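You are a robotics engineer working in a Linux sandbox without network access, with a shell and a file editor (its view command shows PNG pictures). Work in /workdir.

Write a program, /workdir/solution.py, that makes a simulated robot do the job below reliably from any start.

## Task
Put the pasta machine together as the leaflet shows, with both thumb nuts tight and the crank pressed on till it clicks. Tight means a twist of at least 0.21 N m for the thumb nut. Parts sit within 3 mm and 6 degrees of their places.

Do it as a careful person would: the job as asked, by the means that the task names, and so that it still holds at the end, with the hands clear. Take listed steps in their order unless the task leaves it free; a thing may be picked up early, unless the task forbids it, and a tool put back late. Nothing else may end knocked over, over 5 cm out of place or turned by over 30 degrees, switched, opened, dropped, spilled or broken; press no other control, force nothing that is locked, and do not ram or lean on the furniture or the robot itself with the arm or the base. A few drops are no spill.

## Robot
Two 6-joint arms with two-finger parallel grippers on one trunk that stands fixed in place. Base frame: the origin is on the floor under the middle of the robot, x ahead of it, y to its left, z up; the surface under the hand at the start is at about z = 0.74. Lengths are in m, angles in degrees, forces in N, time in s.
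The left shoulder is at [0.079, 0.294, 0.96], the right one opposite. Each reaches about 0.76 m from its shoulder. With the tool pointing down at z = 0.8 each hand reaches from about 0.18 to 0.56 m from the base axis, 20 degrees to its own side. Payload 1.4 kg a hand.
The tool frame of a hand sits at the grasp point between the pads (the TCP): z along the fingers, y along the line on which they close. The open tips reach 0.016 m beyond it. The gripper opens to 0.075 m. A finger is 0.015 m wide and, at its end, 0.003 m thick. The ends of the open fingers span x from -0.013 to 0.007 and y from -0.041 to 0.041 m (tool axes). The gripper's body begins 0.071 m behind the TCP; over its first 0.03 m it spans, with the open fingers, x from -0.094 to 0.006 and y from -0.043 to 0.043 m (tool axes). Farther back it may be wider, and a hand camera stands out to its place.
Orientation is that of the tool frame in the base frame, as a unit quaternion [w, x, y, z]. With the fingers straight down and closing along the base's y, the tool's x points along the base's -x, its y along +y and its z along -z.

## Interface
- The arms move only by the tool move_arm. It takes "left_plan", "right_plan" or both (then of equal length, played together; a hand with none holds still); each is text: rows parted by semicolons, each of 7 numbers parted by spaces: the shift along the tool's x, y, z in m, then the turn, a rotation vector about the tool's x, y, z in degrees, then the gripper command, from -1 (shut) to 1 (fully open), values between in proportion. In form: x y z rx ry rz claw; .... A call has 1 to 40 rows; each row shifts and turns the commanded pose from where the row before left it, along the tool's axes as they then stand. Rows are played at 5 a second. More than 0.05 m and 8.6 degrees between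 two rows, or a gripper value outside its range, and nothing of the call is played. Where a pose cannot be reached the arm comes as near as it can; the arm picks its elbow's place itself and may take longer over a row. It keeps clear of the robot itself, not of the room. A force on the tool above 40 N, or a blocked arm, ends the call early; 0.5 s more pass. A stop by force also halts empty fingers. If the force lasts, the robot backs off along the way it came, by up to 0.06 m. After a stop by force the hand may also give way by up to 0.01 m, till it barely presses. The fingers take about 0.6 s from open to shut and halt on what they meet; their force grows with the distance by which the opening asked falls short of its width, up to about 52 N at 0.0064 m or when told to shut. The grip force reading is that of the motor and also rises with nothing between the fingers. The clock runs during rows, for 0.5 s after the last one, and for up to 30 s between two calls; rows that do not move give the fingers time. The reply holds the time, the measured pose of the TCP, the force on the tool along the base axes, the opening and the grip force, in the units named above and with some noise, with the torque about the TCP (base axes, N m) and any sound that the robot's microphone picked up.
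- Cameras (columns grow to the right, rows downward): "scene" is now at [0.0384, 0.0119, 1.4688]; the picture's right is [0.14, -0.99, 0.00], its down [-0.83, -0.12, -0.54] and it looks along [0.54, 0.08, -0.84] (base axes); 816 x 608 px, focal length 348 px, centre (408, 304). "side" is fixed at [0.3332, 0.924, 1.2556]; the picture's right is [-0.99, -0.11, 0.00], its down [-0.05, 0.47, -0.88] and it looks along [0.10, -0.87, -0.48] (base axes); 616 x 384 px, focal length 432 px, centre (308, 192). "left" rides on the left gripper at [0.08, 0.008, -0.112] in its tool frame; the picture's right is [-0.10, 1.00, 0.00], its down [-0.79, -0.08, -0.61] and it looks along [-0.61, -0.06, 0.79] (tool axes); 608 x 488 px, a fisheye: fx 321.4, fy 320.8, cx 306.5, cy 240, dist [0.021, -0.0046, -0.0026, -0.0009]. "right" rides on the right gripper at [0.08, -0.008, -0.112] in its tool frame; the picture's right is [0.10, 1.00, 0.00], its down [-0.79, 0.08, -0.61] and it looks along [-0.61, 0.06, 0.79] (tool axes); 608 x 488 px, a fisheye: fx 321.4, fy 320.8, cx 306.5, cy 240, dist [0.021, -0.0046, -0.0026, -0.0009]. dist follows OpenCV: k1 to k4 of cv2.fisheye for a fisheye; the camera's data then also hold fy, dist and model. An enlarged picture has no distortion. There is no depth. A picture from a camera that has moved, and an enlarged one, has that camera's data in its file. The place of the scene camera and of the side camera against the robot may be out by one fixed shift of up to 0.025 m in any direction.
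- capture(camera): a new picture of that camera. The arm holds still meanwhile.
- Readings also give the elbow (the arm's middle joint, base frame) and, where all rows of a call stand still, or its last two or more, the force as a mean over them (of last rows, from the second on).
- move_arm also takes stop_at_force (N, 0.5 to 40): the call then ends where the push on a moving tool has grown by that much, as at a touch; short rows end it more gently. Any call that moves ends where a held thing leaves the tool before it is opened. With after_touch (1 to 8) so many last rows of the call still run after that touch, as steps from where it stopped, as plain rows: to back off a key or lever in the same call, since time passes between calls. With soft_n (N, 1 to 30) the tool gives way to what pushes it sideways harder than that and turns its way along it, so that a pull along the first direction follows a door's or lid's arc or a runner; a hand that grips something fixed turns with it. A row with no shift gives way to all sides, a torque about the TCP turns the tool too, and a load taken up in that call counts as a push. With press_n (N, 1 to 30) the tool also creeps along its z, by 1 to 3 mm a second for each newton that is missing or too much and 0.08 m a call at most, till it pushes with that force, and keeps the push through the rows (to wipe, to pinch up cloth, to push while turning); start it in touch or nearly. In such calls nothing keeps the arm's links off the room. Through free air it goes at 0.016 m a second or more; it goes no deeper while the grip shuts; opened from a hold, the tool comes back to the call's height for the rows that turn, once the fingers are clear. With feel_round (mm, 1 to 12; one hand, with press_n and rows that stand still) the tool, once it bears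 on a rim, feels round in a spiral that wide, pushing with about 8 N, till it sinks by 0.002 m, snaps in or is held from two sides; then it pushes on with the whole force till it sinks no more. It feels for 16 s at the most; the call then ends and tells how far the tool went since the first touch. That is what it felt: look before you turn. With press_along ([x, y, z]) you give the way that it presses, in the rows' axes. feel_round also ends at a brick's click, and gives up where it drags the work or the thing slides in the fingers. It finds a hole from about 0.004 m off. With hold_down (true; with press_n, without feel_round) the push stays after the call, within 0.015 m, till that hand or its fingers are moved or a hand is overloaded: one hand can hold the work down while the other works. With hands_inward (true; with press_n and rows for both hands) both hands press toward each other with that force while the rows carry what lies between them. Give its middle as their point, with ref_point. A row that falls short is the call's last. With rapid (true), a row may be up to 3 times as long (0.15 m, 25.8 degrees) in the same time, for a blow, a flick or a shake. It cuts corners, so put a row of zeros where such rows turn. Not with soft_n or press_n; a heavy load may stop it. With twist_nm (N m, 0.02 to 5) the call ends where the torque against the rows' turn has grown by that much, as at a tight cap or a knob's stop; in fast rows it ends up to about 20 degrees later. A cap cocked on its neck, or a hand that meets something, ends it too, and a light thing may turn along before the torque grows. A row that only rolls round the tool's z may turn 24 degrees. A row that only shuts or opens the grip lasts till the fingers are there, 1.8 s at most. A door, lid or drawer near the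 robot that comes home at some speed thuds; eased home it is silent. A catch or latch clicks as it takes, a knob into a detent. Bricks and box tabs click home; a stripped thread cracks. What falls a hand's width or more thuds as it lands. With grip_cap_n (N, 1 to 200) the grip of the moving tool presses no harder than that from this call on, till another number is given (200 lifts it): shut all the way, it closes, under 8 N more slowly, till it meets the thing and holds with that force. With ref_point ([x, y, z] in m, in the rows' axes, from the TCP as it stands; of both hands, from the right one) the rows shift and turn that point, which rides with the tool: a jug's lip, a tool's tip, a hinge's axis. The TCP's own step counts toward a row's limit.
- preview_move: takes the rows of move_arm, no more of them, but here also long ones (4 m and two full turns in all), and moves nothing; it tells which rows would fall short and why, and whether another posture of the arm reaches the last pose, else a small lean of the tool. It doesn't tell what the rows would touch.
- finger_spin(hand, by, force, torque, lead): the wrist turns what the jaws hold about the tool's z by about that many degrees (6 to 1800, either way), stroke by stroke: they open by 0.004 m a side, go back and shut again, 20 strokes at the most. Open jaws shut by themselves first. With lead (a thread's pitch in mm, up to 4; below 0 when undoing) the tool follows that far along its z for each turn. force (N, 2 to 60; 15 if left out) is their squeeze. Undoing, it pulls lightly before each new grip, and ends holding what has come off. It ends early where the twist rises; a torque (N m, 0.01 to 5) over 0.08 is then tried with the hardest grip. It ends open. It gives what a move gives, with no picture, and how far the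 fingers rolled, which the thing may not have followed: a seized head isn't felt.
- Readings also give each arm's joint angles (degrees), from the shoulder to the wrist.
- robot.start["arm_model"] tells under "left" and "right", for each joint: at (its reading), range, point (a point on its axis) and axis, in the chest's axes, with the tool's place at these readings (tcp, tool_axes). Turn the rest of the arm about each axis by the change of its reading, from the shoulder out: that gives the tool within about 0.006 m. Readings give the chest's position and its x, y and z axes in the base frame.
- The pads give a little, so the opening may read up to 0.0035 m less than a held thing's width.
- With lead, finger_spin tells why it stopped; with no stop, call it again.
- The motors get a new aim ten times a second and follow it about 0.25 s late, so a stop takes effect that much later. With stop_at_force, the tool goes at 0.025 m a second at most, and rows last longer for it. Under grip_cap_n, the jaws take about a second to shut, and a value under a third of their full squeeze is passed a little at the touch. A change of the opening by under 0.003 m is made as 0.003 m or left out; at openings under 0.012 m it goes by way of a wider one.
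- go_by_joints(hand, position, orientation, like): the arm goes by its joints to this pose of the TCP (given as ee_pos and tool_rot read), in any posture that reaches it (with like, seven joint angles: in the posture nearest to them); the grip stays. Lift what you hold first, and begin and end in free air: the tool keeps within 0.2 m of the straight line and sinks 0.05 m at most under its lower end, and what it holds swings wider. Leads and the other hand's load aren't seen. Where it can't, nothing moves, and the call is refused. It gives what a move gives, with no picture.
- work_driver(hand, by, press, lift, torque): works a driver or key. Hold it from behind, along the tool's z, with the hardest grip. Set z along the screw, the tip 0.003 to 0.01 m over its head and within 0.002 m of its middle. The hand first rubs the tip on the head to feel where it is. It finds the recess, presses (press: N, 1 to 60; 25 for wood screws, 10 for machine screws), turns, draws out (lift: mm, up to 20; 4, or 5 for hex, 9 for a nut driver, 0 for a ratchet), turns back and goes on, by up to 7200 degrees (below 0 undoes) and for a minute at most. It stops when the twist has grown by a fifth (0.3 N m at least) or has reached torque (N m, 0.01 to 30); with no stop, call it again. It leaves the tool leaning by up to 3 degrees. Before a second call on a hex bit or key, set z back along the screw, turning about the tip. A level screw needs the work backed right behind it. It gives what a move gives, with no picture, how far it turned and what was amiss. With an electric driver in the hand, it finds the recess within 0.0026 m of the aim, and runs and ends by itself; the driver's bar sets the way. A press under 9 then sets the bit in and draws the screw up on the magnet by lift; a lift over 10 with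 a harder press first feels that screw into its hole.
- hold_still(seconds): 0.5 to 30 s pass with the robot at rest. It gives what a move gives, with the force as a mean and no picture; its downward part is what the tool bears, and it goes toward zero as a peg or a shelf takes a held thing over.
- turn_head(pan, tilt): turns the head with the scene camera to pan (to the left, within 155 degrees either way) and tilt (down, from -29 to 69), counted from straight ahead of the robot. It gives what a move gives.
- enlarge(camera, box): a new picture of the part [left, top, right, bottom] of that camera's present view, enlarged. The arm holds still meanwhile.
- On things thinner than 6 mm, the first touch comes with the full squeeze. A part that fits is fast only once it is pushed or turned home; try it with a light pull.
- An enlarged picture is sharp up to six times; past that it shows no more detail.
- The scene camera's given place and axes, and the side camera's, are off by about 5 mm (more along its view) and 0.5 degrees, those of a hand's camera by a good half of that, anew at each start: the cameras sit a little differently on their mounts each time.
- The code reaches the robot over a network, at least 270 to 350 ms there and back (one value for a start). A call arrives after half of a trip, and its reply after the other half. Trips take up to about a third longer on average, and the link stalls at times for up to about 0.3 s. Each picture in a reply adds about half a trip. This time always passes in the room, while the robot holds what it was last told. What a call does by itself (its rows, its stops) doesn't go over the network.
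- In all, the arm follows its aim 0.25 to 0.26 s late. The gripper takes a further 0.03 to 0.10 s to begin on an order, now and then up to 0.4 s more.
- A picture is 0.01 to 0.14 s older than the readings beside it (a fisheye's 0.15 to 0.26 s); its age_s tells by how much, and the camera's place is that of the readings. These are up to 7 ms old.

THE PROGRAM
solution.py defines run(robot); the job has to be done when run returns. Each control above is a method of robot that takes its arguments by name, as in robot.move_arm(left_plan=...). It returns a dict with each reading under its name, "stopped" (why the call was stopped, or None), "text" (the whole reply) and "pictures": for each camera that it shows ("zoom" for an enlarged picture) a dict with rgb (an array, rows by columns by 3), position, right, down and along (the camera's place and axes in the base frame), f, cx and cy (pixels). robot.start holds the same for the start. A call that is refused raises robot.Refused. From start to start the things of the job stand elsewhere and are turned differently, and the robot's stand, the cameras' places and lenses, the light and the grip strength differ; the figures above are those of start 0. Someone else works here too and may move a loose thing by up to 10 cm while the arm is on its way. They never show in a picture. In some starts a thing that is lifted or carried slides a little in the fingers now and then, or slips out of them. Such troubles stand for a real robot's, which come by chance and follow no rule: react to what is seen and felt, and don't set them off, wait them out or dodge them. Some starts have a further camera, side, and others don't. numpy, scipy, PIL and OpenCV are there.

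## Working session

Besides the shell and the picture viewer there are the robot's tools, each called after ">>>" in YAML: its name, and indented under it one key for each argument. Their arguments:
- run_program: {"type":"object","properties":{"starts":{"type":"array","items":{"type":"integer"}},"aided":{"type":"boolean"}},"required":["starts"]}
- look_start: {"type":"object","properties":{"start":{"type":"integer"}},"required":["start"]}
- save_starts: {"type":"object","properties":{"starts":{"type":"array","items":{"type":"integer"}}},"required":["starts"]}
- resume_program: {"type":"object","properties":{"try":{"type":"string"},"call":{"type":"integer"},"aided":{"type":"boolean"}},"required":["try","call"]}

Start 0 reads:
time: 0.0
left_ee_pos: [0.3384, 0.2073, 0.9867]
left_tool_rot: [0.004, -0.001, 1.0, 0.003]
left_ft_force: [-0.9, 0.3, 0.4]
left_ft_torque: [-0.02, -0.02, -0.05]
left_finger_gap: 0.075
left_finger_force: 0.1
left_joint angles: [16.2, 13.6, 0.0, 87.8, 78.3, 90.4, 16.3]
left_elbow: [0.1391, 0.277, 1.217]
right_ee_pos: [0.2795, -0.4376, 0.984]
right_tool_rot: [-0.001, 0.002, 1.0, -0.01]
right_ft_force: [0.2, -0.7, 0.7]
right_ft_torque: [0.01, -0.04, 0.01]
right_finger_gap: 0.075
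right_finger_force: 0.1
right_joint angles: [-27.0, 5.1, 0.0, 98.4, 76.1, 91.1, -26.8]
right_elbow: [0.0989, -0.32, 1.2228]
chest position: [-0.0001, 0.0002, 0.9599]
chest axes: [[1.0, 0.0, 0.0], [0.0, 1.0, 0.0], [0.0, 0.0, 1.0]]
head pan, tilt: [8.0, 57.2]
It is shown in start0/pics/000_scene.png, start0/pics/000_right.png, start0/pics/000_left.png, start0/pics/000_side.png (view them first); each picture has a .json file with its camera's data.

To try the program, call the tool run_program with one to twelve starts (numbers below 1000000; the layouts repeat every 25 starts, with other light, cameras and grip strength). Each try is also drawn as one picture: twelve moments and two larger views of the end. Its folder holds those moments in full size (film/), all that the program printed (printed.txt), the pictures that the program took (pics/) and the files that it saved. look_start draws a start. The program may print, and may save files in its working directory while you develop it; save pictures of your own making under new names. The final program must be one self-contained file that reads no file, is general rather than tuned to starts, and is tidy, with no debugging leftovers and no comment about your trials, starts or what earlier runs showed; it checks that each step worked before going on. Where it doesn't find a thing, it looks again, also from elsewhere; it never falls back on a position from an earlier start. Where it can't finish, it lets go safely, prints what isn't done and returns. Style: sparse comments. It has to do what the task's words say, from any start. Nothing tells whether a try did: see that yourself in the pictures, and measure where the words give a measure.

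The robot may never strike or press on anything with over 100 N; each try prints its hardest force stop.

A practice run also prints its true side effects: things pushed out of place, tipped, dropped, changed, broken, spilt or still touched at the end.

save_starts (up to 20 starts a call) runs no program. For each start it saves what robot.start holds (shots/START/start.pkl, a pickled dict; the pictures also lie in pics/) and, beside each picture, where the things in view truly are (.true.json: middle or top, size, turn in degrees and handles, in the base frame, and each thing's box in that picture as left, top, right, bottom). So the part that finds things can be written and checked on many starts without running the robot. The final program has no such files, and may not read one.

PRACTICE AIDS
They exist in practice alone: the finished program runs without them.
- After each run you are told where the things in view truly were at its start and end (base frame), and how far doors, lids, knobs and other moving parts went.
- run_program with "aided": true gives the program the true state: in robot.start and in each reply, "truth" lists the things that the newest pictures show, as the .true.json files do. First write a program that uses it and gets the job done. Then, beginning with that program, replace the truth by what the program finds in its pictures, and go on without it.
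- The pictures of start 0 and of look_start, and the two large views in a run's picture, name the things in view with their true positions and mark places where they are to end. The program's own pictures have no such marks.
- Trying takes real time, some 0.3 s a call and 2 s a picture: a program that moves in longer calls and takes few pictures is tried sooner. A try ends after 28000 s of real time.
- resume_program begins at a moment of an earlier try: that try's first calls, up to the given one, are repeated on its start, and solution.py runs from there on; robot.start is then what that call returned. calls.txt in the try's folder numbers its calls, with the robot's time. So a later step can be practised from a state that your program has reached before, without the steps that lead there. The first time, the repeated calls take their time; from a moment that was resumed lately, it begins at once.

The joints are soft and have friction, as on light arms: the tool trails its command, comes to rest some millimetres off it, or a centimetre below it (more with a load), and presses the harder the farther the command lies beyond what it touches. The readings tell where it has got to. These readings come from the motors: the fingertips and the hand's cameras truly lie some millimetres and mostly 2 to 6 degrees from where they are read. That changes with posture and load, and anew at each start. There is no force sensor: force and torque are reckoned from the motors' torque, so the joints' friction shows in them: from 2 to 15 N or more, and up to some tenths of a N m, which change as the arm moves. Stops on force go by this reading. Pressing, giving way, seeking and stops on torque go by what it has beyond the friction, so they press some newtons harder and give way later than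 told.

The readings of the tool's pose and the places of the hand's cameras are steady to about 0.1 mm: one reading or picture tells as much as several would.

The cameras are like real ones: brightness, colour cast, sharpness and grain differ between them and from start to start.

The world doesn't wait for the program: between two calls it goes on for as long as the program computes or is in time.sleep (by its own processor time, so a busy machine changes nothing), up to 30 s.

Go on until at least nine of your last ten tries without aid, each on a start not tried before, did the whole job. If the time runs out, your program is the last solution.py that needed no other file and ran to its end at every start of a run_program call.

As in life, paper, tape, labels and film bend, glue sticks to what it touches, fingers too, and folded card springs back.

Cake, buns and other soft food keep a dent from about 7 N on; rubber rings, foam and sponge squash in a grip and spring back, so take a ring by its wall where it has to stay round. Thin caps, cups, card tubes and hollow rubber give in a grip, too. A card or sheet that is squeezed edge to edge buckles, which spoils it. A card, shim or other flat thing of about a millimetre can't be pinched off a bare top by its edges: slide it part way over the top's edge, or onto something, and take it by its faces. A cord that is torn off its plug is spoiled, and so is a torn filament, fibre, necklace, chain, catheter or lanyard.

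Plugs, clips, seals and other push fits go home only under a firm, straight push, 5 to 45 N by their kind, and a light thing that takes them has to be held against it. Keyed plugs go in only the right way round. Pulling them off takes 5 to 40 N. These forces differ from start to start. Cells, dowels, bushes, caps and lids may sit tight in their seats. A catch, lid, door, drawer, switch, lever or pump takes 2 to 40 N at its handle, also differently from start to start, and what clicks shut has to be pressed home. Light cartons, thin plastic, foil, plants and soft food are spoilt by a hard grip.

```bash
cd /workdir; ls -laR . | head -50; nproc; free -g; python3 -c "import cv2, scipy, numpy; print(cv2.__version__, scipy.__version__, numpy.__version__)"; pip list 2>/dev/null
```

```text
.:
total 16
drwxr-xr-x  4 agent agent 4096 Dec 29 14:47 .
drwxr-xr-x 22 root  root  4096 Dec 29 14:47 ..
drwxr-xr-x  2 agent agent 4096 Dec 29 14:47 pics
drwxr-xr-x  3 agent agent 4096 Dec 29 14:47 start0

./pics:
total 8
drwxr-xr-x 2 agent agent 4096 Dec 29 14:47 .
drwxr-xr-x 4 agent agent 4096 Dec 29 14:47 ..

./start0:
total 12
drwxr-xr-x 3 agent agent 4096 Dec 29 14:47 .
drwxr-xr-x 4 agent agent 4096 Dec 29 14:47 ..
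drwxr-xr-x 2 agent agent 4096 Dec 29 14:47 pics

./start0/pics:
total 1932
drwxr-xr-x 2 agent agent   4096 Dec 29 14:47 .
drwxr-xr-x 3 agent agent   4096 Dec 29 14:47 ..
-rw-r--r-- 1 agent agent    273 Jan  1  1970 000_left.json
-rw-r--r-- 1 agent agent 395083 Jan  1  1970 000_left.png
-rw-r--r-- 1 agent agent    277 Jan  1  1970 000_right.json
-rw-r--r-- 1 agent agent 439220 Jan  1  1970 000_right.png
-rw-r--r-- 1 agent agent    197 Jan  1  1970 000_scene.json
-rw-r--r-- 1 agent agent 760394 Jan  1  1970 000_scene.png
-rw-r--r-- 1 agent agent    197 Jan  1  1970 000_side.json
-rw-r--r-- 1 agent agent 349447 Jan  1  1970 000_side.png
2
               total        used        free      shared  buff/cache   available
Mem:               3           0           3           0           0           3
Swap:              0           0           0
4.12.0 1.16.1 2.3.5
```

View /workdir/start0/pics/000_scene.png

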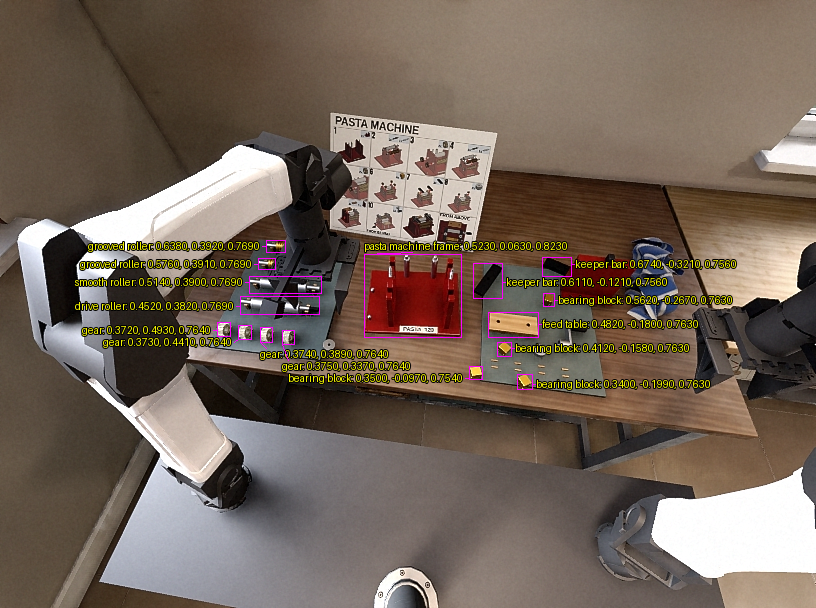

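View /workdir/start0/pics/000_right.png

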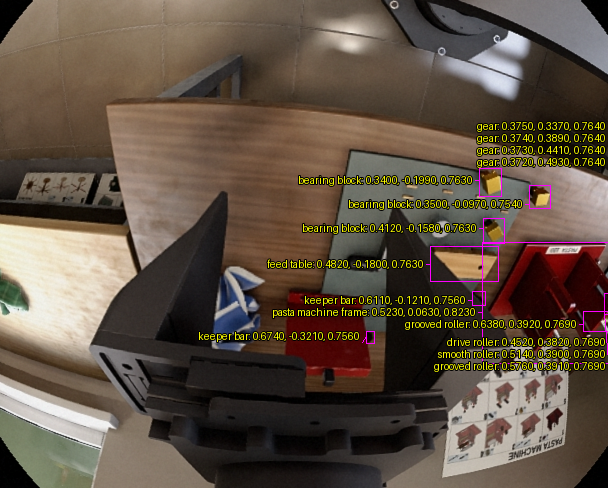

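View /workdir/start0/pics/000_left.png

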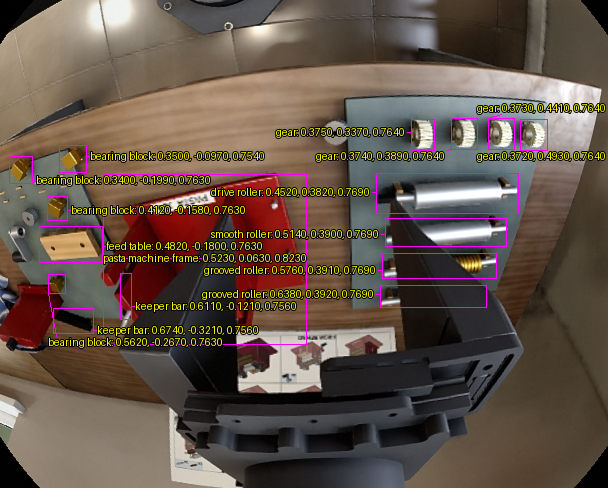

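View /workdir/start0/pics/000_side.png

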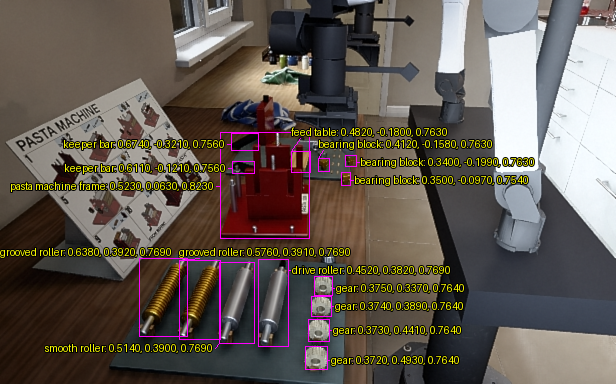

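>>> save_starts:
  starts: [0,1,2,3,4,5,6,7,8,9,10,11,12,13,14,15,16,17,18,19]

```text
shots/0: start.pkl, pics/000_scene.true.json, pics/000_right.true.json, pics/000_left.true.json, pics/000_side.true.json
shots/1: start.pkl, pics/000_scene.true.json, pics/000_right.true.json, pics/000_left.true.json, pics/000_side.true.json
shots/2: start.pkl, pics/000_scene.true.json, pics/000_right.true.json, pics/000_left.true.json, pics/000_side.true.json
shots/3: start.pkl, pics/000_scene.true.json, pics/000_right.true.json, pics/000_left.true.json, pics/000_side.true.json
shots/4: start.pkl, pics/000_scene.true.json, pics/000_right.true.json, pics/000_left.true.json, pics/000_side.true.json
shots/5: start.pkl, pics/000_scene.true.json, pics/000_right.true.json, pics/000_left.true.json, pics/000_side.true.json
shots/6: start.pkl, pics/000_scene.true.json, pics/000_right.true.json, pics/000_left.true.json, pics/000_side.true.json
shots/7: start.pkl, pics/000_scene.true.json, pics/000_right.true.json, pics/000_left.true.json, pics/000_side.true.json
shots/8: start.pkl, pics/000_scene.true.json, pics/000_right.true.json, pics/000_left.true.json, pics/000_side.true.json
shots/9: start.pkl, pics/000_scene.true.json, pics/000_right.true.json, pics/000_left.true.json, pics/000_side.true.json
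shots/10: start.pkl, pics/000_scene.true.json, pics/000_right.true.json, pics/000_left.true.json, pics/000_side.true.json
shots/11: start.pkl, pics/000_scene.true.json, pics/000_right.true.json, pics/000_left.true.json, pics/000_side.true.json
shots/12: start.pkl, pics/000_scene.true.json, pics/000_right.true.json, pics/000_left.true.json, pics/000_side.true.json
shots/13: start.pkl, pics/000_scene.true.json, pics/000_right.true.json, pics/000_left.true.json, pics/000_side.true.json
shots/14: start.pkl, pics/000_scene.true.json, pics/000_right.true.json, pics/000_left.true.json, pics/000_side.true.json
shots/15: start.pkl, pics/000_scene.true.json, pics/000_right.true.json, pics/000_left.true.json, pics/000_side.true.json
shots/16: start.pkl, pics/000_scene.true.json, pics/000_right.true.json, pics/000_left.true.json, pics/000_side.true.json
shots/17: start.pkl, pics/000_scene.true.json, pics/000_right.true.json, pics/000_left.true.json, pics/000_side.true.json
shots/18: start.pkl, pics/000_scene.true.json, pics/000_right.true.json, pics/000_left.true.json, pics/000_side.true.json
shots/19: start.pkl, pics/000_scene.true.json, pics/000_right.true.json, pics/000_left.true.json, pics/000_side.true.json
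```

```bash
cd /workdir; cat start0/pics/*.json; echo; ls -R shots | head -40; python3 -V; which gcc g++ cc; python3 -c "
import pkgutil
print([m.name for m in pkgutil.iter_modules() if not m.name.startswith('_')])"
```

```text
{"position": [0.2584, 0.215, 1.0976], "right": [0.096, 0.9954, 0.0046], "down": [0.7827, -0.0783, 0.6175], "along": [0.615, -0.0557, -0.7866], "f": 321.4, "cx": 306.5, "cy": 240.0, "fy": 320.8, "dist": [0.021, -0.0046, -0.0026, -0.0009], "model": "fisheye", "age_s": 0.196}{"position": [0.1998, -0.4417, 1.0957], "right": [-0.0943, 0.9953, -0.0214], "down": [0.7892, 0.0878, 0.6079], "along": [0.6069, 0.0404, -0.7937], "f": 321.4, "cx": 306.5, "cy": 240.0, "fy": 320.8, "dist": [0.021, -0.0046, -0.0026, -0.0009], "model": "fisheye", "age_s": 0.218}{"position": [0.0384, 0.0119, 1.4688], "right": [0.139, -0.9903, 0.0], "down": [-0.8326, -0.1168, -0.5414], "along": [0.5362, 0.0752, -0.8407], "f": 348.4, "cx": 408.0, "cy": 304.0, "age_s": 0.116}{"position": [0.3332, 0.924, 1.2556], "right": [-0.994, -0.1091, 0.0], "down": [-0.0521, 0.4745, -0.8787], "along": [0.0959, -0.8735, -0.4774], "f": 431.8, "cx": 308.0, "cy": 192.0, "age_s": 0.094}
shots:
0
1
10
11
12
13
14
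15
16
17
18
19
2
3
4
5
6
7
8
9

shots/0:
pics
start.pkl

shots/0/pics:
000_left.json
000_left.png
000_left.true.json
000_right.json
000_right.png
000_right.true.json
000_scene.json
000_scene.png
000_scene.true.json
000_side.json
000_side.png
000_side.true.json

Python 3.13.15
['cv2', 'robot_link', 'abc', 'antigravity', 'argparse', 'ast', 'asyncio', 'base64', 'bdb', 'bisect', 'bz2', 'cProfile', 'calendar', 'cmd', 'code', 'codecs', 'codeop', 'collections', 'colorsys', 'compileall', 'concurrent', 'configparser', 'contextlib', 'contextvars', 'copy', 'copyreg', 'csv', 'ctypes', 'curses', 'dataclasses', 'datetime', 'dbm', 'decimal', 'difflib', 'dis', 'doctest', 'email', 'encodings', 'ensurepip', 'enum', 'filecmp', 'fileinput', 'fnmatch', 'fractions', 'ftplib', 'functools', 'genericpath', 'getopt', 'getpass', 'gettext', 'glob', 'graphlib', 'gzip', 'hashlib', 'heapq', 'hmac', 'html', 'http', 'idlelib', 'imaplib', 'importlib', 'inspect', 'io', 'ipaddress', 'json', 'keyword', 'linecache', 'locale', 'logging', 'lzma', 'mailbox', 'mimetypes', 'modulefinder', 'multiprocessing', 'netrc', 'ntpath', 'nturl2path', 'numbers', 'opcode', 'operator', 'optparse', 'os', 'pathlib', 'pdb', 'pickle', 'pickletools', 'pkgutil', 'platform', 'plistlib', 'poplib', 'posixpath', 'pprint', 'profile', 'pstats', 'pty', 'py_compile', 'pyclbr', 'pydoc', 'pydoc_data', 'queue', 'quopri', 'random', 're', 'reprlib', 'rlcompleter', 'runpy', 'sched', 'secrets', 'selectors', 'shelve', 'shlex', 'shutil', 'signal', 'site', 'smtplib', 'socket', 'socketserver', 'sqlite3', 'sre_compile', 'sre_constants', 'sre_parse', 'ssl', 'stat', 'statistics', 'string', 'stringprep', 'struct', 'subprocess', 'symtable', 'sysconfig', 'tabnanny', 'tarfile', 'tempfile', 'test', 'textwrap', 'this', 'threading', 'timeit', 'tkinter', 'token',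 'tokenize', 'tomllib', 'trace', 'traceback', 'tracemalloc', 'tty', 'turtle', 'turtledemo', 'types', 'typing', 'unittest', 'urllib', 'uuid', 'venv', 'warnings', 'wave', 'weakref', 'webbrowser', 'wsgiref', 'xml', 'xmlrpc', 'zipapp', 'zipfile', 'zipimport', 'zoneinfo', 'array', 'binascii', 'cmath', 'fcntl', 'grp', 'math', 'mmap', 'pyexpat', 'readline', 'resource', 'select', 'syslog', 'termios', 'unicodedata', 'xxlimited', 'xxlimited_35', 'xxsubtype', 'zlib', 'OpenGL', 'PIL', 'absl', 'etils', 'fsspec', 'glfw', 'importlib_resources', 'mujoco', 'numpy', 'scipy', 'typing_extensions', 'zipp']which: no gcc in (/usr/local/sbin:/usr/local/bin:/usr/sbin:/usr/bin:/sbin:/bin)
which: no g++ in (/usr/local/sbin:/usr/local/bin:/usr/sbin:/usr/bin:/sbin:/bin)
which: no cc in (/usr/local/sbin:/usr/local/bin:/usr/sbin:/usr/bin:/sbin:/bin)
```

```bash
cd /workdir; cat shots/0/pics/000_scene.true.json; echo; python3 -c "
import pickle, numpy as np
s=pickle.load(open('shots/0/start.pkl','rb'))
for k,v in s.items():
    if k=='pictures':
        for c,p in v.items(): print(c,{kk:(vv.shape if kk=='rgb' else vv) for kk,vv in p.items()})
    else: print(k,':',v)
"
```

```text
{"time_s": 0.0, "things": [{"name": "pasta machine frame", "centre": [0.523, 0.063, 0.823], "size": [0.23, 0.187, 0.166], "yaw": -84.0, "tilt": 0, "foot_top_z": [0.74, 0.906], "box": [364, 254, 461, 337]}, {"name": "drive roller", "centre": [0.452, 0.382, 0.769], "size": [0.031, 0.031, 0.195], "yaw": 1.0, "tilt": 90, "foot_top_z": [0.752, 0.786], "box": [240, 296, 319, 314]}, {"name": "smooth roller", "centre": [0.514, 0.39, 0.769], "size": [0.031, 0.031, 0.182], "yaw": 1.0, "tilt": 90, "foot_top_z": [0.752, 0.787], "box": [249, 276, 321, 293]}, {"name": "grooved roller", "centre": [0.576, 0.391, 0.769], "size": [0.031, 0.031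, 0.182], "yaw": 1.0, "tilt": 90, "foot_top_z": [0.752, 0.786], "box": [258, 258, 275, 269]}, {"name": "grooved roller", "centre": [0.638, 0.392, 0.769], "size": [0.031, 0.031, 0.182], "yaw": 1.0, "tilt": 90, "foot_top_z": [0.752, 0.786], "box": [266, 240, 285, 252]}, {"name": "gear", "centre": [0.372, 0.493, 0.764], "size": [0.03, 0.03, 0.014], "yaw": 1.0, "tilt": 90, "foot_top_z": [0.747, 0.781], "box": [217, 322, 230, 336]}, {"name": "gear", "centre": [0.373, 0.441, 0.764], "size": [0.03, 0.03, 0.014], "yaw": 1.0, "tilt": 90, "foot_top_z": [0.747, 0.781], "box": [238, 325, 251, 339]}, {"name": "gear", "centre": [0.374, 0.389, 0.764], "size": [0.03, 0.03, 0.014], "yaw": 1.0, "tilt": 90, "foot_top_z": [0.747, 0.781], "box": [260, 327, 272, 342]}, {"name": "gear", "centre": [0.375, 0.337, 0.764], "size": [0.03, 0.03, 0.014], "yaw": 1.0, "tilt": 90, "foot_top_z": [0.747, 0.781], "box": [282, 330, 294, 344]}, {"name": "bearing block", "centre": [0.562, -0.267, 0.763], "size": [0.019, 0.022, 0.029], "yaw": -104.0, "tilt": 0, "foot_top_z": [0.749, 0.778], "box": [543, 293, 554, 306]}, {"name": "bearing block", "centre": [0.412, -0.158, 0.763], "size": [0.019, 0.022, 0.029], "yaw": 140.0, "tilt": 0, "foot_top_z": [0.749, 0.778], "box": [497, 342, 511, 356]}, {"name": "bearing block", "centre": [0.34, -0.199, 0.763], "size": [0.019, 0.022, 0.029], "yaw": 123.0, "tilt": 0, "foot_top_z": [0.749, 0.778], "box": [517, 374, 532, 389]}, {"name": "bearing block", "centre": [0.35, -0.097, 0.754], "size": [0.019, 0.022, 0.029], "yaw": 16.0, "tilt": 0, "foot_top_z": [0.74, 0.769], "box": [469, 366, 482, 379]}, {"name": "keeper bar", "centre": [0.611, -0.121, 0.756], "size": [0.027, 0.106, 0.014], "yaw": -117.0, "tilt": 0, "foot_top_z": [0.749, 0.763], "box": [473, 263, 502, 298]}, {"name":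 "keeper bar", "centre": [0.674, -0.321, 0.756], "size": [0.027, 0.106, 0.014], "yaw": 156.0, "tilt": 0, "foot_top_z": [0.749, 0.763], "box": [542, 257, 571, 276]}, {"name": "feed table", "centre": [0.482, -0.18, 0.763], "size": [0.112, 0.048, 0.012], "yaw": -90.0, "tilt": 0, "foot_top_z": [0.757, 0.769], "box": [488, 312, 538, 337]}]}
stopped : None
text : time: 0.0
left_ee_pos: [0.3384, 0.2073, 0.9867]
left_tool_rot: [0.004, -0.001, 1.0, 0.003]
left_ft_force: [-0.9, 0.3, 0.4]
left_ft_torque: [-0.02, -0.02, -0.05]
left_finger_gap: 0.075
left_finger_force: 0.1
left_joint angles: [16.2, 13.6, 0.0, 87.8, 78.3, 90.4, 16.3]
left_elbow: [0.1391, 0.277, 1.217]
right_ee_pos: [0.2795, -0.4376, 0.984]
right_tool_rot: [-0.001, 0.002, 1.0, -0.01]
right_ft_force: [0.2, -0.7, 0.7]
right_ft_torque: [0.01, -0.04, 0.01]
right_finger_gap: 0.075
right_finger_force: 0.1
right_joint angles: [-27.0, 5.1, 0.0, 98.4, 76.1, 91.1, -26.8]
right_elbow: [0.0989, -0.32, 1.2228]
chest position: [-0.0001, 0.0002, 0.9599]
chest axes: [[1.0, 0.0, 0.0], [0.0, 1.0, 0.0], [0.0, 0.0, 1.0]]
head pan, tilt: [8.0, 57.2]
time : 0.0
left_ee_pos : [0.3384, 0.2073, 0.9867]
left_tool_rot : [0.004, -0.001, 1.0, 0.003]
left_ft_force : [-0.9, 0.3, 0.4]
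left_ft_torque : [-0.02, -0.02, -0.05]
left_finger_gap : 0.075
left_finger_force : 0.1
left_joint angles : [16.2, 13.6, 0.0, 87.8, 78.3, 90.4, 16.3]
left_elbow : [0.1391, 0.277, 1.217]
right_ee_pos : [0.2795, -0.4376, 0.984]
right_tool_rot : [-0.001, 0.002, 1.0, -0.01]
right_ft_force : [0.2, -0.7, 0.7]
right_ft_torque : [0.01, -0.04, 0.01]
right_finger_gap : 0.075
right_finger_force : 0.1
right_joint angles : [-27.0, 5.1, 0.0, 98.4, 76.1, 91.1, -26.8]
right_elbow : [0.0989, -0.32, 1.2228]
chest position : [-0.0001, 0.0002, 0.9599]
chest axes : [[1.0, 0.0, 0.0], [0.0, 1.0, 0.0], [0.0, 0.0, 1.0]]
head pan, tilt : [8.0, 57.2]
scene {'position': array([0.0384, 0.0119, 1.4688]), 'right': array([ 0.139 , -0.9903,  0.    ]), 'down': array([-0.8326, -0.1168, -0.5414]), 'along': array([ 0.5362,  0.0752, -0.8407]), 'f': 348.4, 'cx': 408.0, 'cy': 304.0, 'age_s': 0.116, 'rgb': (608, 816, 3)}
right {'position': array([ 0.1998, -0.4417,  1.0957]), 'right': array([-0.0943,  0.9953, -0.0214]), 'down': array([0.7892, 0.0878, 0.6079]), 'along': array([ 0.6069,  0.0404, -0.7937]), 'f': 321.4, 'cx': 306.5, 'cy': 240.0, 'fy': 320.8, 'dist': array([ 0.021 , -0.0046, -0.0026, -0.0009]), 'model': 'fisheye', 'age_s': 0.218, 'rgb': (488, 608, 3)}
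left {'position': array([0.2584, 0.215 , 1.0976]), 'right': array([0.096 , 0.9954, 0.0046]), 'down': array([ 0.7827, -0.0783,  0.6175]), 'along': array([ 0.615 , -0.0557, -0.7866]), 'f': 321.4, 'cx': 306.5, 'cy': 240.0, 'fy': 320.8, 'dist': array([ 0.021 , -0.0046, -0.0026, -0.0009]), 'model': 'fisheye', 'age_s': 0.196, 'rgb': (488, 608, 3)}
side {'position': array([0.3332, 0.924 , 1.2556]), 'right': array([-0.994 , -0.1091,  0.    ]), 'down': array([-0.0521,  0.4745, -0.8787]), 'along': array([ 0.0959, -0.8735, -0.4774]), 'f': 431.8, 'cx': 308.0, 'cy': 192.0, 'age_s': 0.094, 'rgb': (384, 616, 3)}
arm_model : {'left': {'at': [16.25, 13.59, 0.0, 87.76, 78.31, 90.4, 16.34], 'range': [[-148.0, 173.0], [-88.0, 118.0], [0.0, 0.0], [2.0, 175.0], [-88.0, 88.0], [2.0, 178.0], [-118.0, 118.0]], 'point': [[0.06, 0.3, -0.0409], [0.0792, 0.2944, 0.0], [0.0792, 0.2944, 0.0], [0.1388, 0.277, 0.2566], [0.3807, 0.2065, 0.2672], [0.4191, 0.1954, 0.1935], [0.3814, 0.2066, 0.1579]], 'axis': [[0.0, 0.0, -1.0], [0.2798, 0.9601, 0.0], [0.0, 0.0, 0.0], [0.2798, 0.9601, 0.0], [0.2798, 0.9601, 0.0], [0.96, -0.2798, 0.0059], [-0.0076, -0.005, 1.0]], 'slides': [False, False, False, False, False, False, False], 'tcp': [0.3384, 0.2072, 0.0266], 'tool_axes': [[-1.0, -0.0017, -0.0076], [-0.0017, 1.0, 0.005], [0.0076, 0.005, -1.0]]}, 'right': {'at': [-26.98, 5.12, 0.0, 98.36, 76.13, 91.13, -26.81], 'range': [[-148.0, 173.0], [-88.0, 118.0], [0.0, 0.0], [2.0, 175.0], [-88.0, 88.0], [2.0, 178.0], [-118.0, 118.0]], 'point': [[0.06, -0.3, -0.0409], [0.0778, -0.3091, 0.0], [0.0778, -0.3091, 0.0], [0.0988, -0.3197, 0.2629], [0.3236, -0.4342, 0.2642], [0.3593, -0.4523, 0.1905], [0.324, -0.4352, 0.1549]], 'axis': [[0.0, 0.0, 1.0], [0.4537, 0.8912, 0.0], [0.0, 0.0, 0.0], [0.4537, 0.8912, 0.0], [0.4537, 0.8912,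 0.0], [-0.8911, 0.4537, -0.007], [-0.0027, -0.0207, -0.9998]], 'slides': [False, False, False, False, False, False, False], 'tcp': [0.2796, -0.4377, 0.0241], 'tool_axes': [[-1.0, 0.003, 0.0026], [0.0029, 0.9998, -0.0207], [-0.0027, -0.0207, -0.9998]]}}
```

>>> save_starts:
  starts: [20,21,22,23,24]

```text
shots/20: start.pkl, pics/000_scene.true.json, pics/000_right.true.json, pics/000_left.true.json, pics/000_side.true.json
shots/21: start.pkl, pics/000_scene.true.json, pics/000_right.true.json, pics/000_left.true.json, pics/000_side.true.json
shots/22: start.pkl, pics/000_scene.true.json, pics/000_right.true.json, pics/000_left.true.json, pics/000_side.true.json
shots/23: start.pkl, pics/000_scene.true.json, pics/000_right.true.json, pics/000_left.true.json, pics/000_side.true.json
shots/24: start.pkl, pics/000_scene.true.json, pics/000_right.true.json, pics/000_left.true.json, pics/000_side.true.json
```

```bash
cd /workdir; mkdir -p tmp; cat > solution.py <<'EOF'
import numpy as np, pickle
def run(robot):
    r = robot.turn_head(pan=5, tilt=45)
    print(r['text'])
    r = robot.move_arm(left_plan=';'.join(['0.0 0.03 -0.01 0 0 0 1']*10))
    print(r['text'], r.keys(), r['pictures'].keys())
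    r = robot.capture(camera='scene')
    print(r['text'])
    r = robot.turn_head(pan=8, tilt=57.2)
    r = robot.capture(camera='scene')
    for box in ([325,105,505,250],[328,120,418,190],[410,125,500,195],[328,170,418,240],[400,180,490,250],[350,240,480,345],[460,240,620,400],[200,225,360,360],[560,180,700,330]):
        r = robot.enlarge(camera='scene', box=box)
        print(r['text'], {k:(v.shape if k=='rgb' else v) for k,v in r['pictures']['zoom'].items()})
EOF
python3 - <<'EOF'
from PIL import Image
ims=[Image.open(f'/workdir/shots/{i}/pics/000_scene.png').crop((100,80,760,480)) for i in range(1,7)]
W,H=ims[0].size
M=Image.new('RGB',(W*2,H*3))
for i,im in enumerate(ims): M.paste(im,((i%2)*W,(i//2)*H))
M.save('/workdir/tmp/m.png')
EOF
```

```text
(no output)
```

>>> run_program:
  starts: [0]

```text
start 0: the program ran to its end; ended at 12 s after 14 calls; force stops 0; side effects: none; picture: runs/003_start0/film.png
truly, at the start (base frame, m): pasta machine frame middle [0.523, 0.063, 0.823], turned -84.0 degrees; drive roller middle [0.452, 0.382, 0.769], turned 1.0 degrees; smooth roller middle [0.514, 0.39, 0.769], turned 1.0 degrees; grooved roller middle [0.576, 0.391, 0.769], turned 1.0 degrees; grooved roller middle [0.638, 0.392, 0.769], turned 1.0 degrees; gear middle [0.372, 0.493, 0.764], turned 1.0 degrees; gear middle [0.373, 0.441, 0.764], turned 1.0 degrees; gear middle [0.374, 0.389, 0.764], turned 1.0 degrees; gear middle [0.375, 0.337, 0.764], turned 1.0 degrees; bearing block middle [0.562, -0.267, 0.763], turned -104.0 degrees; bearing block middle [0.412, -0.158, 0.763], turned 140.0 degrees; bearing block middle [0.34, -0.199, 0.763], turned 123.0 degrees; bearing block middle [0.35, -0.097, 0.754], turned 16.0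 degrees; keeper bar middle [0.611, -0.121, 0.756], turned -117.0 degrees; keeper bar middle [0.674, -0.321, 0.756], turned 156.0 degrees; feed table middle [0.482, -0.18, 0.763], turned -90.0 degrees
truly, at the end (base frame, m): pasta machine frame middle [0.523, 0.063, 0.823], turned -84.0 degrees; drive roller middle [0.452, 0.382, 0.769], turned 1.0 degrees; smooth roller middle [0.514, 0.39, 0.769], turned 1.0 degrees; grooved roller middle [0.576, 0.391, 0.769], turned 1.0 degrees; grooved roller middle [0.638, 0.392, 0.769], turned 1.0 degrees; gear middle [0.372, 0.493, 0.764], turned 1.0 degrees; gear middle [0.373, 0.441, 0.764], turned 1.0 degrees; gear middle [0.374, 0.389, 0.764], turned 1.0 degrees; gear middle [0.375, 0.337, 0.764], turned 1.0 degrees; bearing block middle [0.562, -0.267, 0.763], turned -104.0 degrees; bearing block middle [0.412, -0.158, 0.763], turned 140.0 degrees; bearing block middle [0.34, -0.199, 0.763], turned 123.0 degrees; bearing block middle [0.35, -0.097, 0.754], turned 16.0 degrees; keeper bar middle [0.611, -0.121, 0.756], turned -117.0 degrees; keeper bar middle [0.674, -0.321, 0.756], turned 156.0 degrees; feed table middle [0.482, -0.18, 0.763], turned -90.0 degrees
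 1461.0, 'cx': 378.6, 'cy': 834.4, 'age_s': 0.091, 'rgb': (608, 816, 3)}
8.69 times; it has an f, cx and cy of its own {'position': array([0.0383, 0.0119, 1.4687]), 'right': array([ 0.1391, -0.9903,  0.    ]), 'down': array([-0.8332, -0.117 , -0.5404]), 'along': array([ 0.5351,  0.0751, -0.8414]), 'f': 3026.4, 'cx': 712.0, 'cy': 1598.2, 'age_s': 0.086, 'rgb': (608, 816, 3)}
8.69 times; it has an f, cx and cy of its own {'position': array([0.0383, 0.0119, 1.4687]), 'right': array([ 0.1391, -0.9903,  0.    ]), 'down': array([-0.8332, -0.117 , -0.5404]), 'along': array([ 0.5351,  0.0751, -0.8414]), 'f': 3026.4, 'cx': -0.2, 'cy': 1554.7, 'age_s': 0.114, 'rgb': (608, 816, 3)}
8.69 times; it has an f, cx and cy of its own {'position': array([0.0383, 0.0119, 1.4687]), 'right': array([ 0.1391, -0.9903,  0.    ]), 'down': array([-0.8332, -0.117 , -0.5404]), 'along': array([ 0.5351,  0.0751, -0.8414]), 'f': 3026.4, 'cx': 712.0, 'cy': 1163.9, 'age_s': 0.091, 'rgb': (608, 816, 3)}
8.69 times; it has an f, cx and cy of its own {'position': array([0.0383, 0.0119, 1.4687]), 'right': array([ 0.1391, -0.9903,  0.    ]), 'down': array([-0.8332, -0.117 , -0.5404]), 'along': array([ 0.5351,  0.0751, -0.8414]), 'f': 3026.4, 'cx': 86.6, 'cy': 1077.0, 'age_s': 0.086, 'rgb': (608, 816, 3)}
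5.79 times; it has an f, cx and cy of its own {'position': array([0.0383, 0.0119, 1.4687]), 'right': array([ 0.1391, -0.9903,  0.    ]), 'down': array([-0.8332, -0.117 , -0.5404]), 'along': array([ 0.5351,  0.0751, -0.8414]), 'f': 2017.6, 'cx': 367.5, 'cy': 370.6, 'age_s': 0.101, 'rgb': (608, 816, 3)}
3.80 times; it has an f, cx and cy of its own {'position': array([0.0383, 0.0119, 1.4687]), 'right': array([ 0.1391, -0.9903,  0.    ]), 'down': array([-0.8332, -0.117 , -0.5404]), 'along': array([ 0.5351,  0.0751, -0.8414]), 'f': 1324.1, 'cx': -93.6, 'cy': 243.2, 'age_s': 0.118, 'rgb': (608, 816, 3)}
4.50 times; it has an f, cx and cy of its own {'position': array([0.0383, 0.0119, 1.4687]), 'right': array([ 0.1391, -0.9903,  0.    ]), 'down': array([-0.8332, -0.117 , -0.5404]), 'along': array([ 0.5351,  0.0751, -0.8414]), 'f': 1569.2, 'cx': 984.5, 'cy': 355.8, 'age_s': 0.115, 'rgb': (608, 816, 3)}
4.05 times; it has an f, cx and cy of its own {'position': array([0.0383, 0.0119, 1.4687]), 'right': array([ 0.1391, -0.9903,  0.    ]), 'down': array([-0.8332, -0.117 , -0.5404]), 'along': array([ 0.5351,  0.0751, -0.8414]), 'f': 1412.3, 'cx': -491.8, 'cy': 502.6, 'age_s': 0.096, 'rgb': (608, 816, 3)}
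```

View /workdir/tmp/m.png

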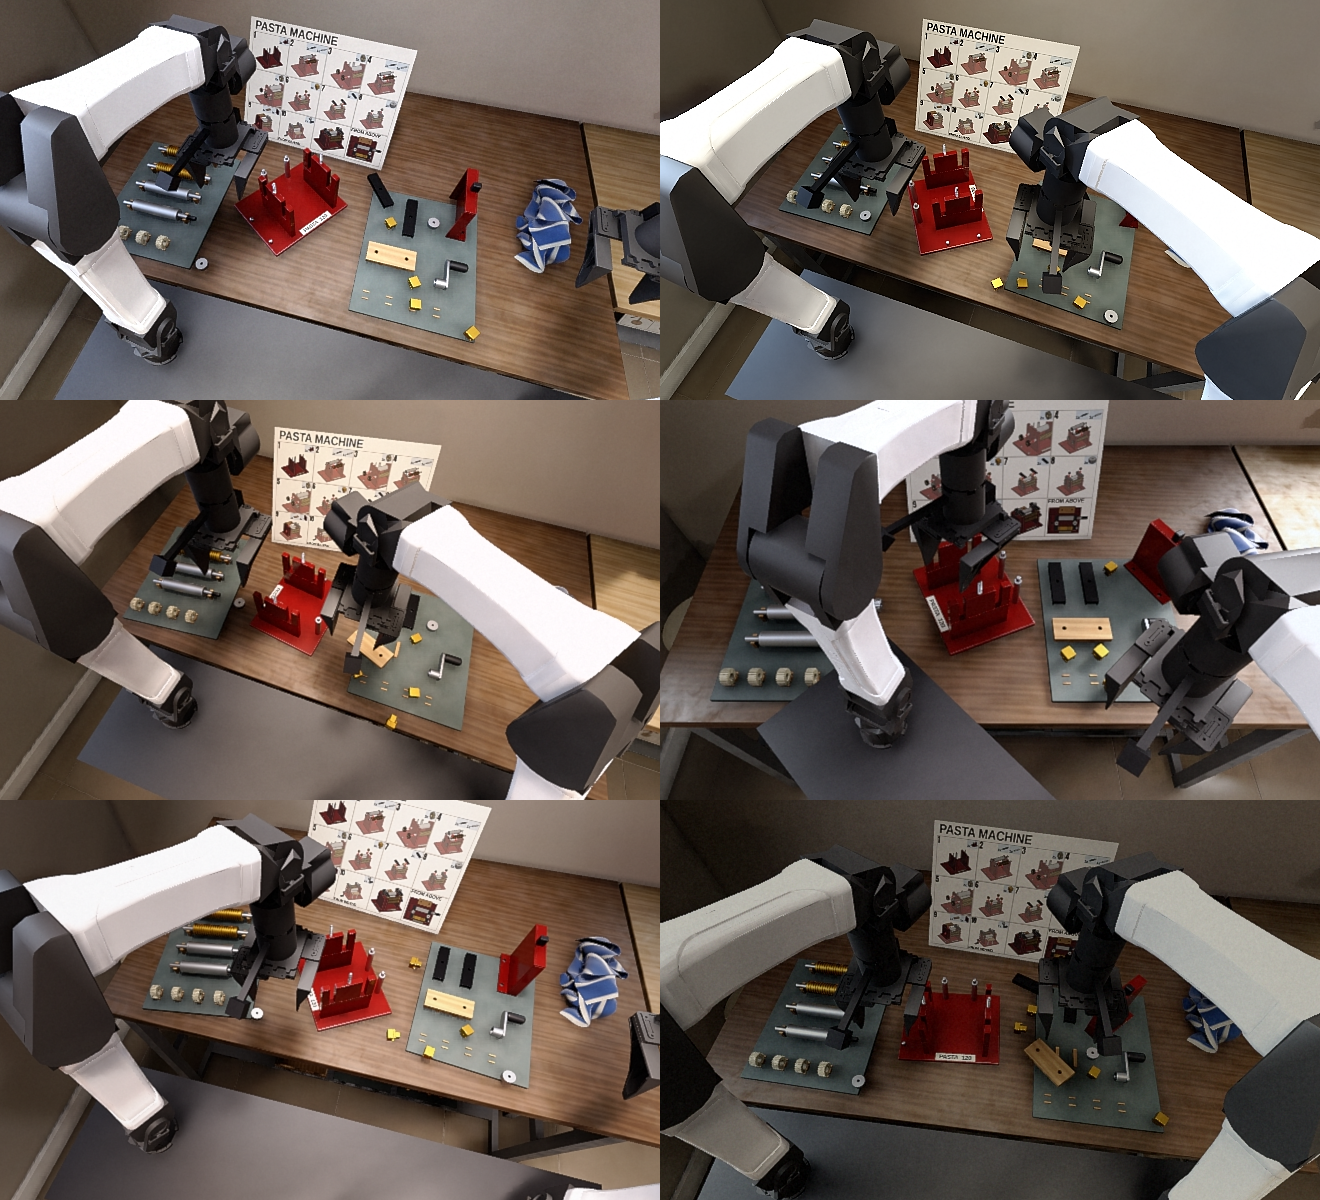

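```bash
cd /workdir; ls runs/003_start0 runs/003_start0/pics; cat runs/003_start0/calls.txt; head -c 3000 runs/003_start0/printed.txt
```

```text
runs/003_start0:
calls.txt
film
film.png
pics
printed.txt
solution.py

runs/003_start0/pics:
000_left.json
000_left.png
000_right.json
000_right.png
000_scene.json
000_scene.png
000_side.json
000_side.png
003_scene.json
003_scene.png
005_scene.json
005_scene.png
006_zoom.json
006_zoom.png
007_zoom.json
007_zoom.png
008_zoom.json
008_zoom.png
009_zoom.json
009_zoom.png
010_zoom.json
010_zoom.png
011_zoom.json
011_zoom.png
012_zoom.json
012_zoom.png
013_zoom.json
013_zoom.png
014_zoom.json
014_zoom.png
1 1.4 s turn_head
2 3.3 s move_arm
3 3.7 s capture
4 5.4 s turn_head
5 5.8 s capture
6 6.5 s enlarge
7 7.0 s enlarge
8 7.7 s enlarge
9 8.2 s enlarge
10 8.8 s enlarge
11 9.3 s enlarge
12 10.0 s enlarge
13 10.7 s enlarge
14 11.3 s enlarge
time: 1.4
left_ee_pos: [0.3385, 0.2074, 0.9867]
left_tool_rot: [0.004, -0.001, 1.0, 0.003]
left_ft_force: [0.4, -0.6, -0.1]
left_ft_torque: [0.02, 0.01, 0.02]
left_finger_gap: 0.075
left_finger_force: 0.1
left_joint angles: [16.2, 13.6, 0.0, 87.8, 78.3, 90.4, 16.3]
left_elbow: [0.1391, 0.277, 1.217]
right_ee_pos: [0.2795, -0.4377, 0.984]
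right_tool_rot: [-0.002, 0.002, 1.0, -0.01]
right_ft_force: [-0.3, 0.0, -0.9]
right_ft_torque: [0.01, 0.01, 0.04]
right_finger_gap: 0.075
right_finger_force: 0.0
right_joint angles: [-27.0, 5.1, 0.0, 98.4, 76.1, 91.2, -26.8]
right_elbow: [0.0989, -0.32, 1.2228]
chest position: [-0.0001, 0.0002, 0.9599]
chest axes: [[1.0, 0.0, 0.0], [0.0, 1.0, 0.0], [0.0, 0.0, 1.0]]
head pan, tilt: [5.0, 45.0]
time: 3.3
left_ee_pos: [0.3371, 0.3407, 1.0309]
left_tool_rot: [0.007, -0.002, 1.0, 0.007]
left_ft_force: [-2.4, 0.6, -1.3]
left_ft_torque: [0.05, -0.02, 0.03]
left_finger_gap: 0.075
left_finger_force: 0.0
left_joint angles: [-6.9, 11.7, 0.0, 79.9, 87.6, 90.7, -6.7]
left_elbow: [0.1332, 0.3089, 1.2189]
left hand out of reach, approached as far as the arm can: row 5 (row 5: joint 4 at its end (1 is at the shoulder); short by 0.019 m and 0.0 degrees)
right_ee_pos: [0.2795, -0.4377, 0.984]
right_tool_rot: [-0.002, 0.002, 1.0, -0.01]
right_ft_force: [0.2, 0.3, 0.2]
right_ft_torque: [-0.02, 0.03, 0.0]
right_finger_gap: 0.075
right_finger_force: 0.0
right_joint angles: [-27.0, 5.1, 0.0, 98.4, 76.1, 91.2, -26.8]
right_elbow: [0.0989, -0.32, 1.2228]
left joints allow a turn about the tool's z of: [110.0, -130.0]
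chest position: [-0.0001, 0.0002, 0.9599]
chest axes: [[1.0, 0.0, 0.0], [0.0, 1.0, 0.0], [0.0, 0.0, 1.0]]
head pan, tilt: [5.0, 45.0] dict_keys(['stopped', 'text', 'time', 'left_ee_pos', 'left_tool_rot', 'left_ft_force', 'left_ft_torque', 'left_finger_gap', 'left_finger_force', 'left_joint angles', 'left_elbow', 'left hand out of reach, approached as far as the arm can', 'right_ee_pos', 'right_tool_rot', 'right_ft_force', 'right_ft_torque', 'right_finger_gap', 'right_finger_force', 'right_joint angles', 'right_elbow', "left joints allow a turn about the tool's z of", 'chest position', 'chest axes', 'head pan, tilt', 'pictures']) dict_keys([])
taken
4.19 times; it has an f, cx and cy of its own {'position': array([0.0383, 0.0119, 1.4687]), 'right': array([ 0.1391, -0.9903,  0.    ]), 'down': array([-0.8332, -0.117 , -0.5404]), 'along': array([ 0.5351,  0.0751, -0.8414]), 'f': 1461.0, 'cx': 378.6, 'cy': 834.4, 'age_s': 0.091, 'rgb': (608, 816, 3)}
8.69 times; it has an f, cx and cy of its own {'position': array([0.0383, 0.0119, 1.4687]), 'right': array([ 0.1391, -0.9903,  0.    ]), 'down': array([-0.8332, -0.117 , -0.5404]), 'along': array([ 0.5351,  0.0751, -0.8414]), 'f': 3026.4, 'cx': 712.0, 'cy': 1598.2, 'age_s': 0.086, 'rgb': (608, 816, 3)}
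8.69 times; it has an f, cx and cy of its own {'position': array([0.0383, 0.0119, 1.4687]), 'right': array([ 0.1391, -0.9903,  0.    ]), 'down': array([-0.8332, -0.117 , -0.5404]), 'al
```

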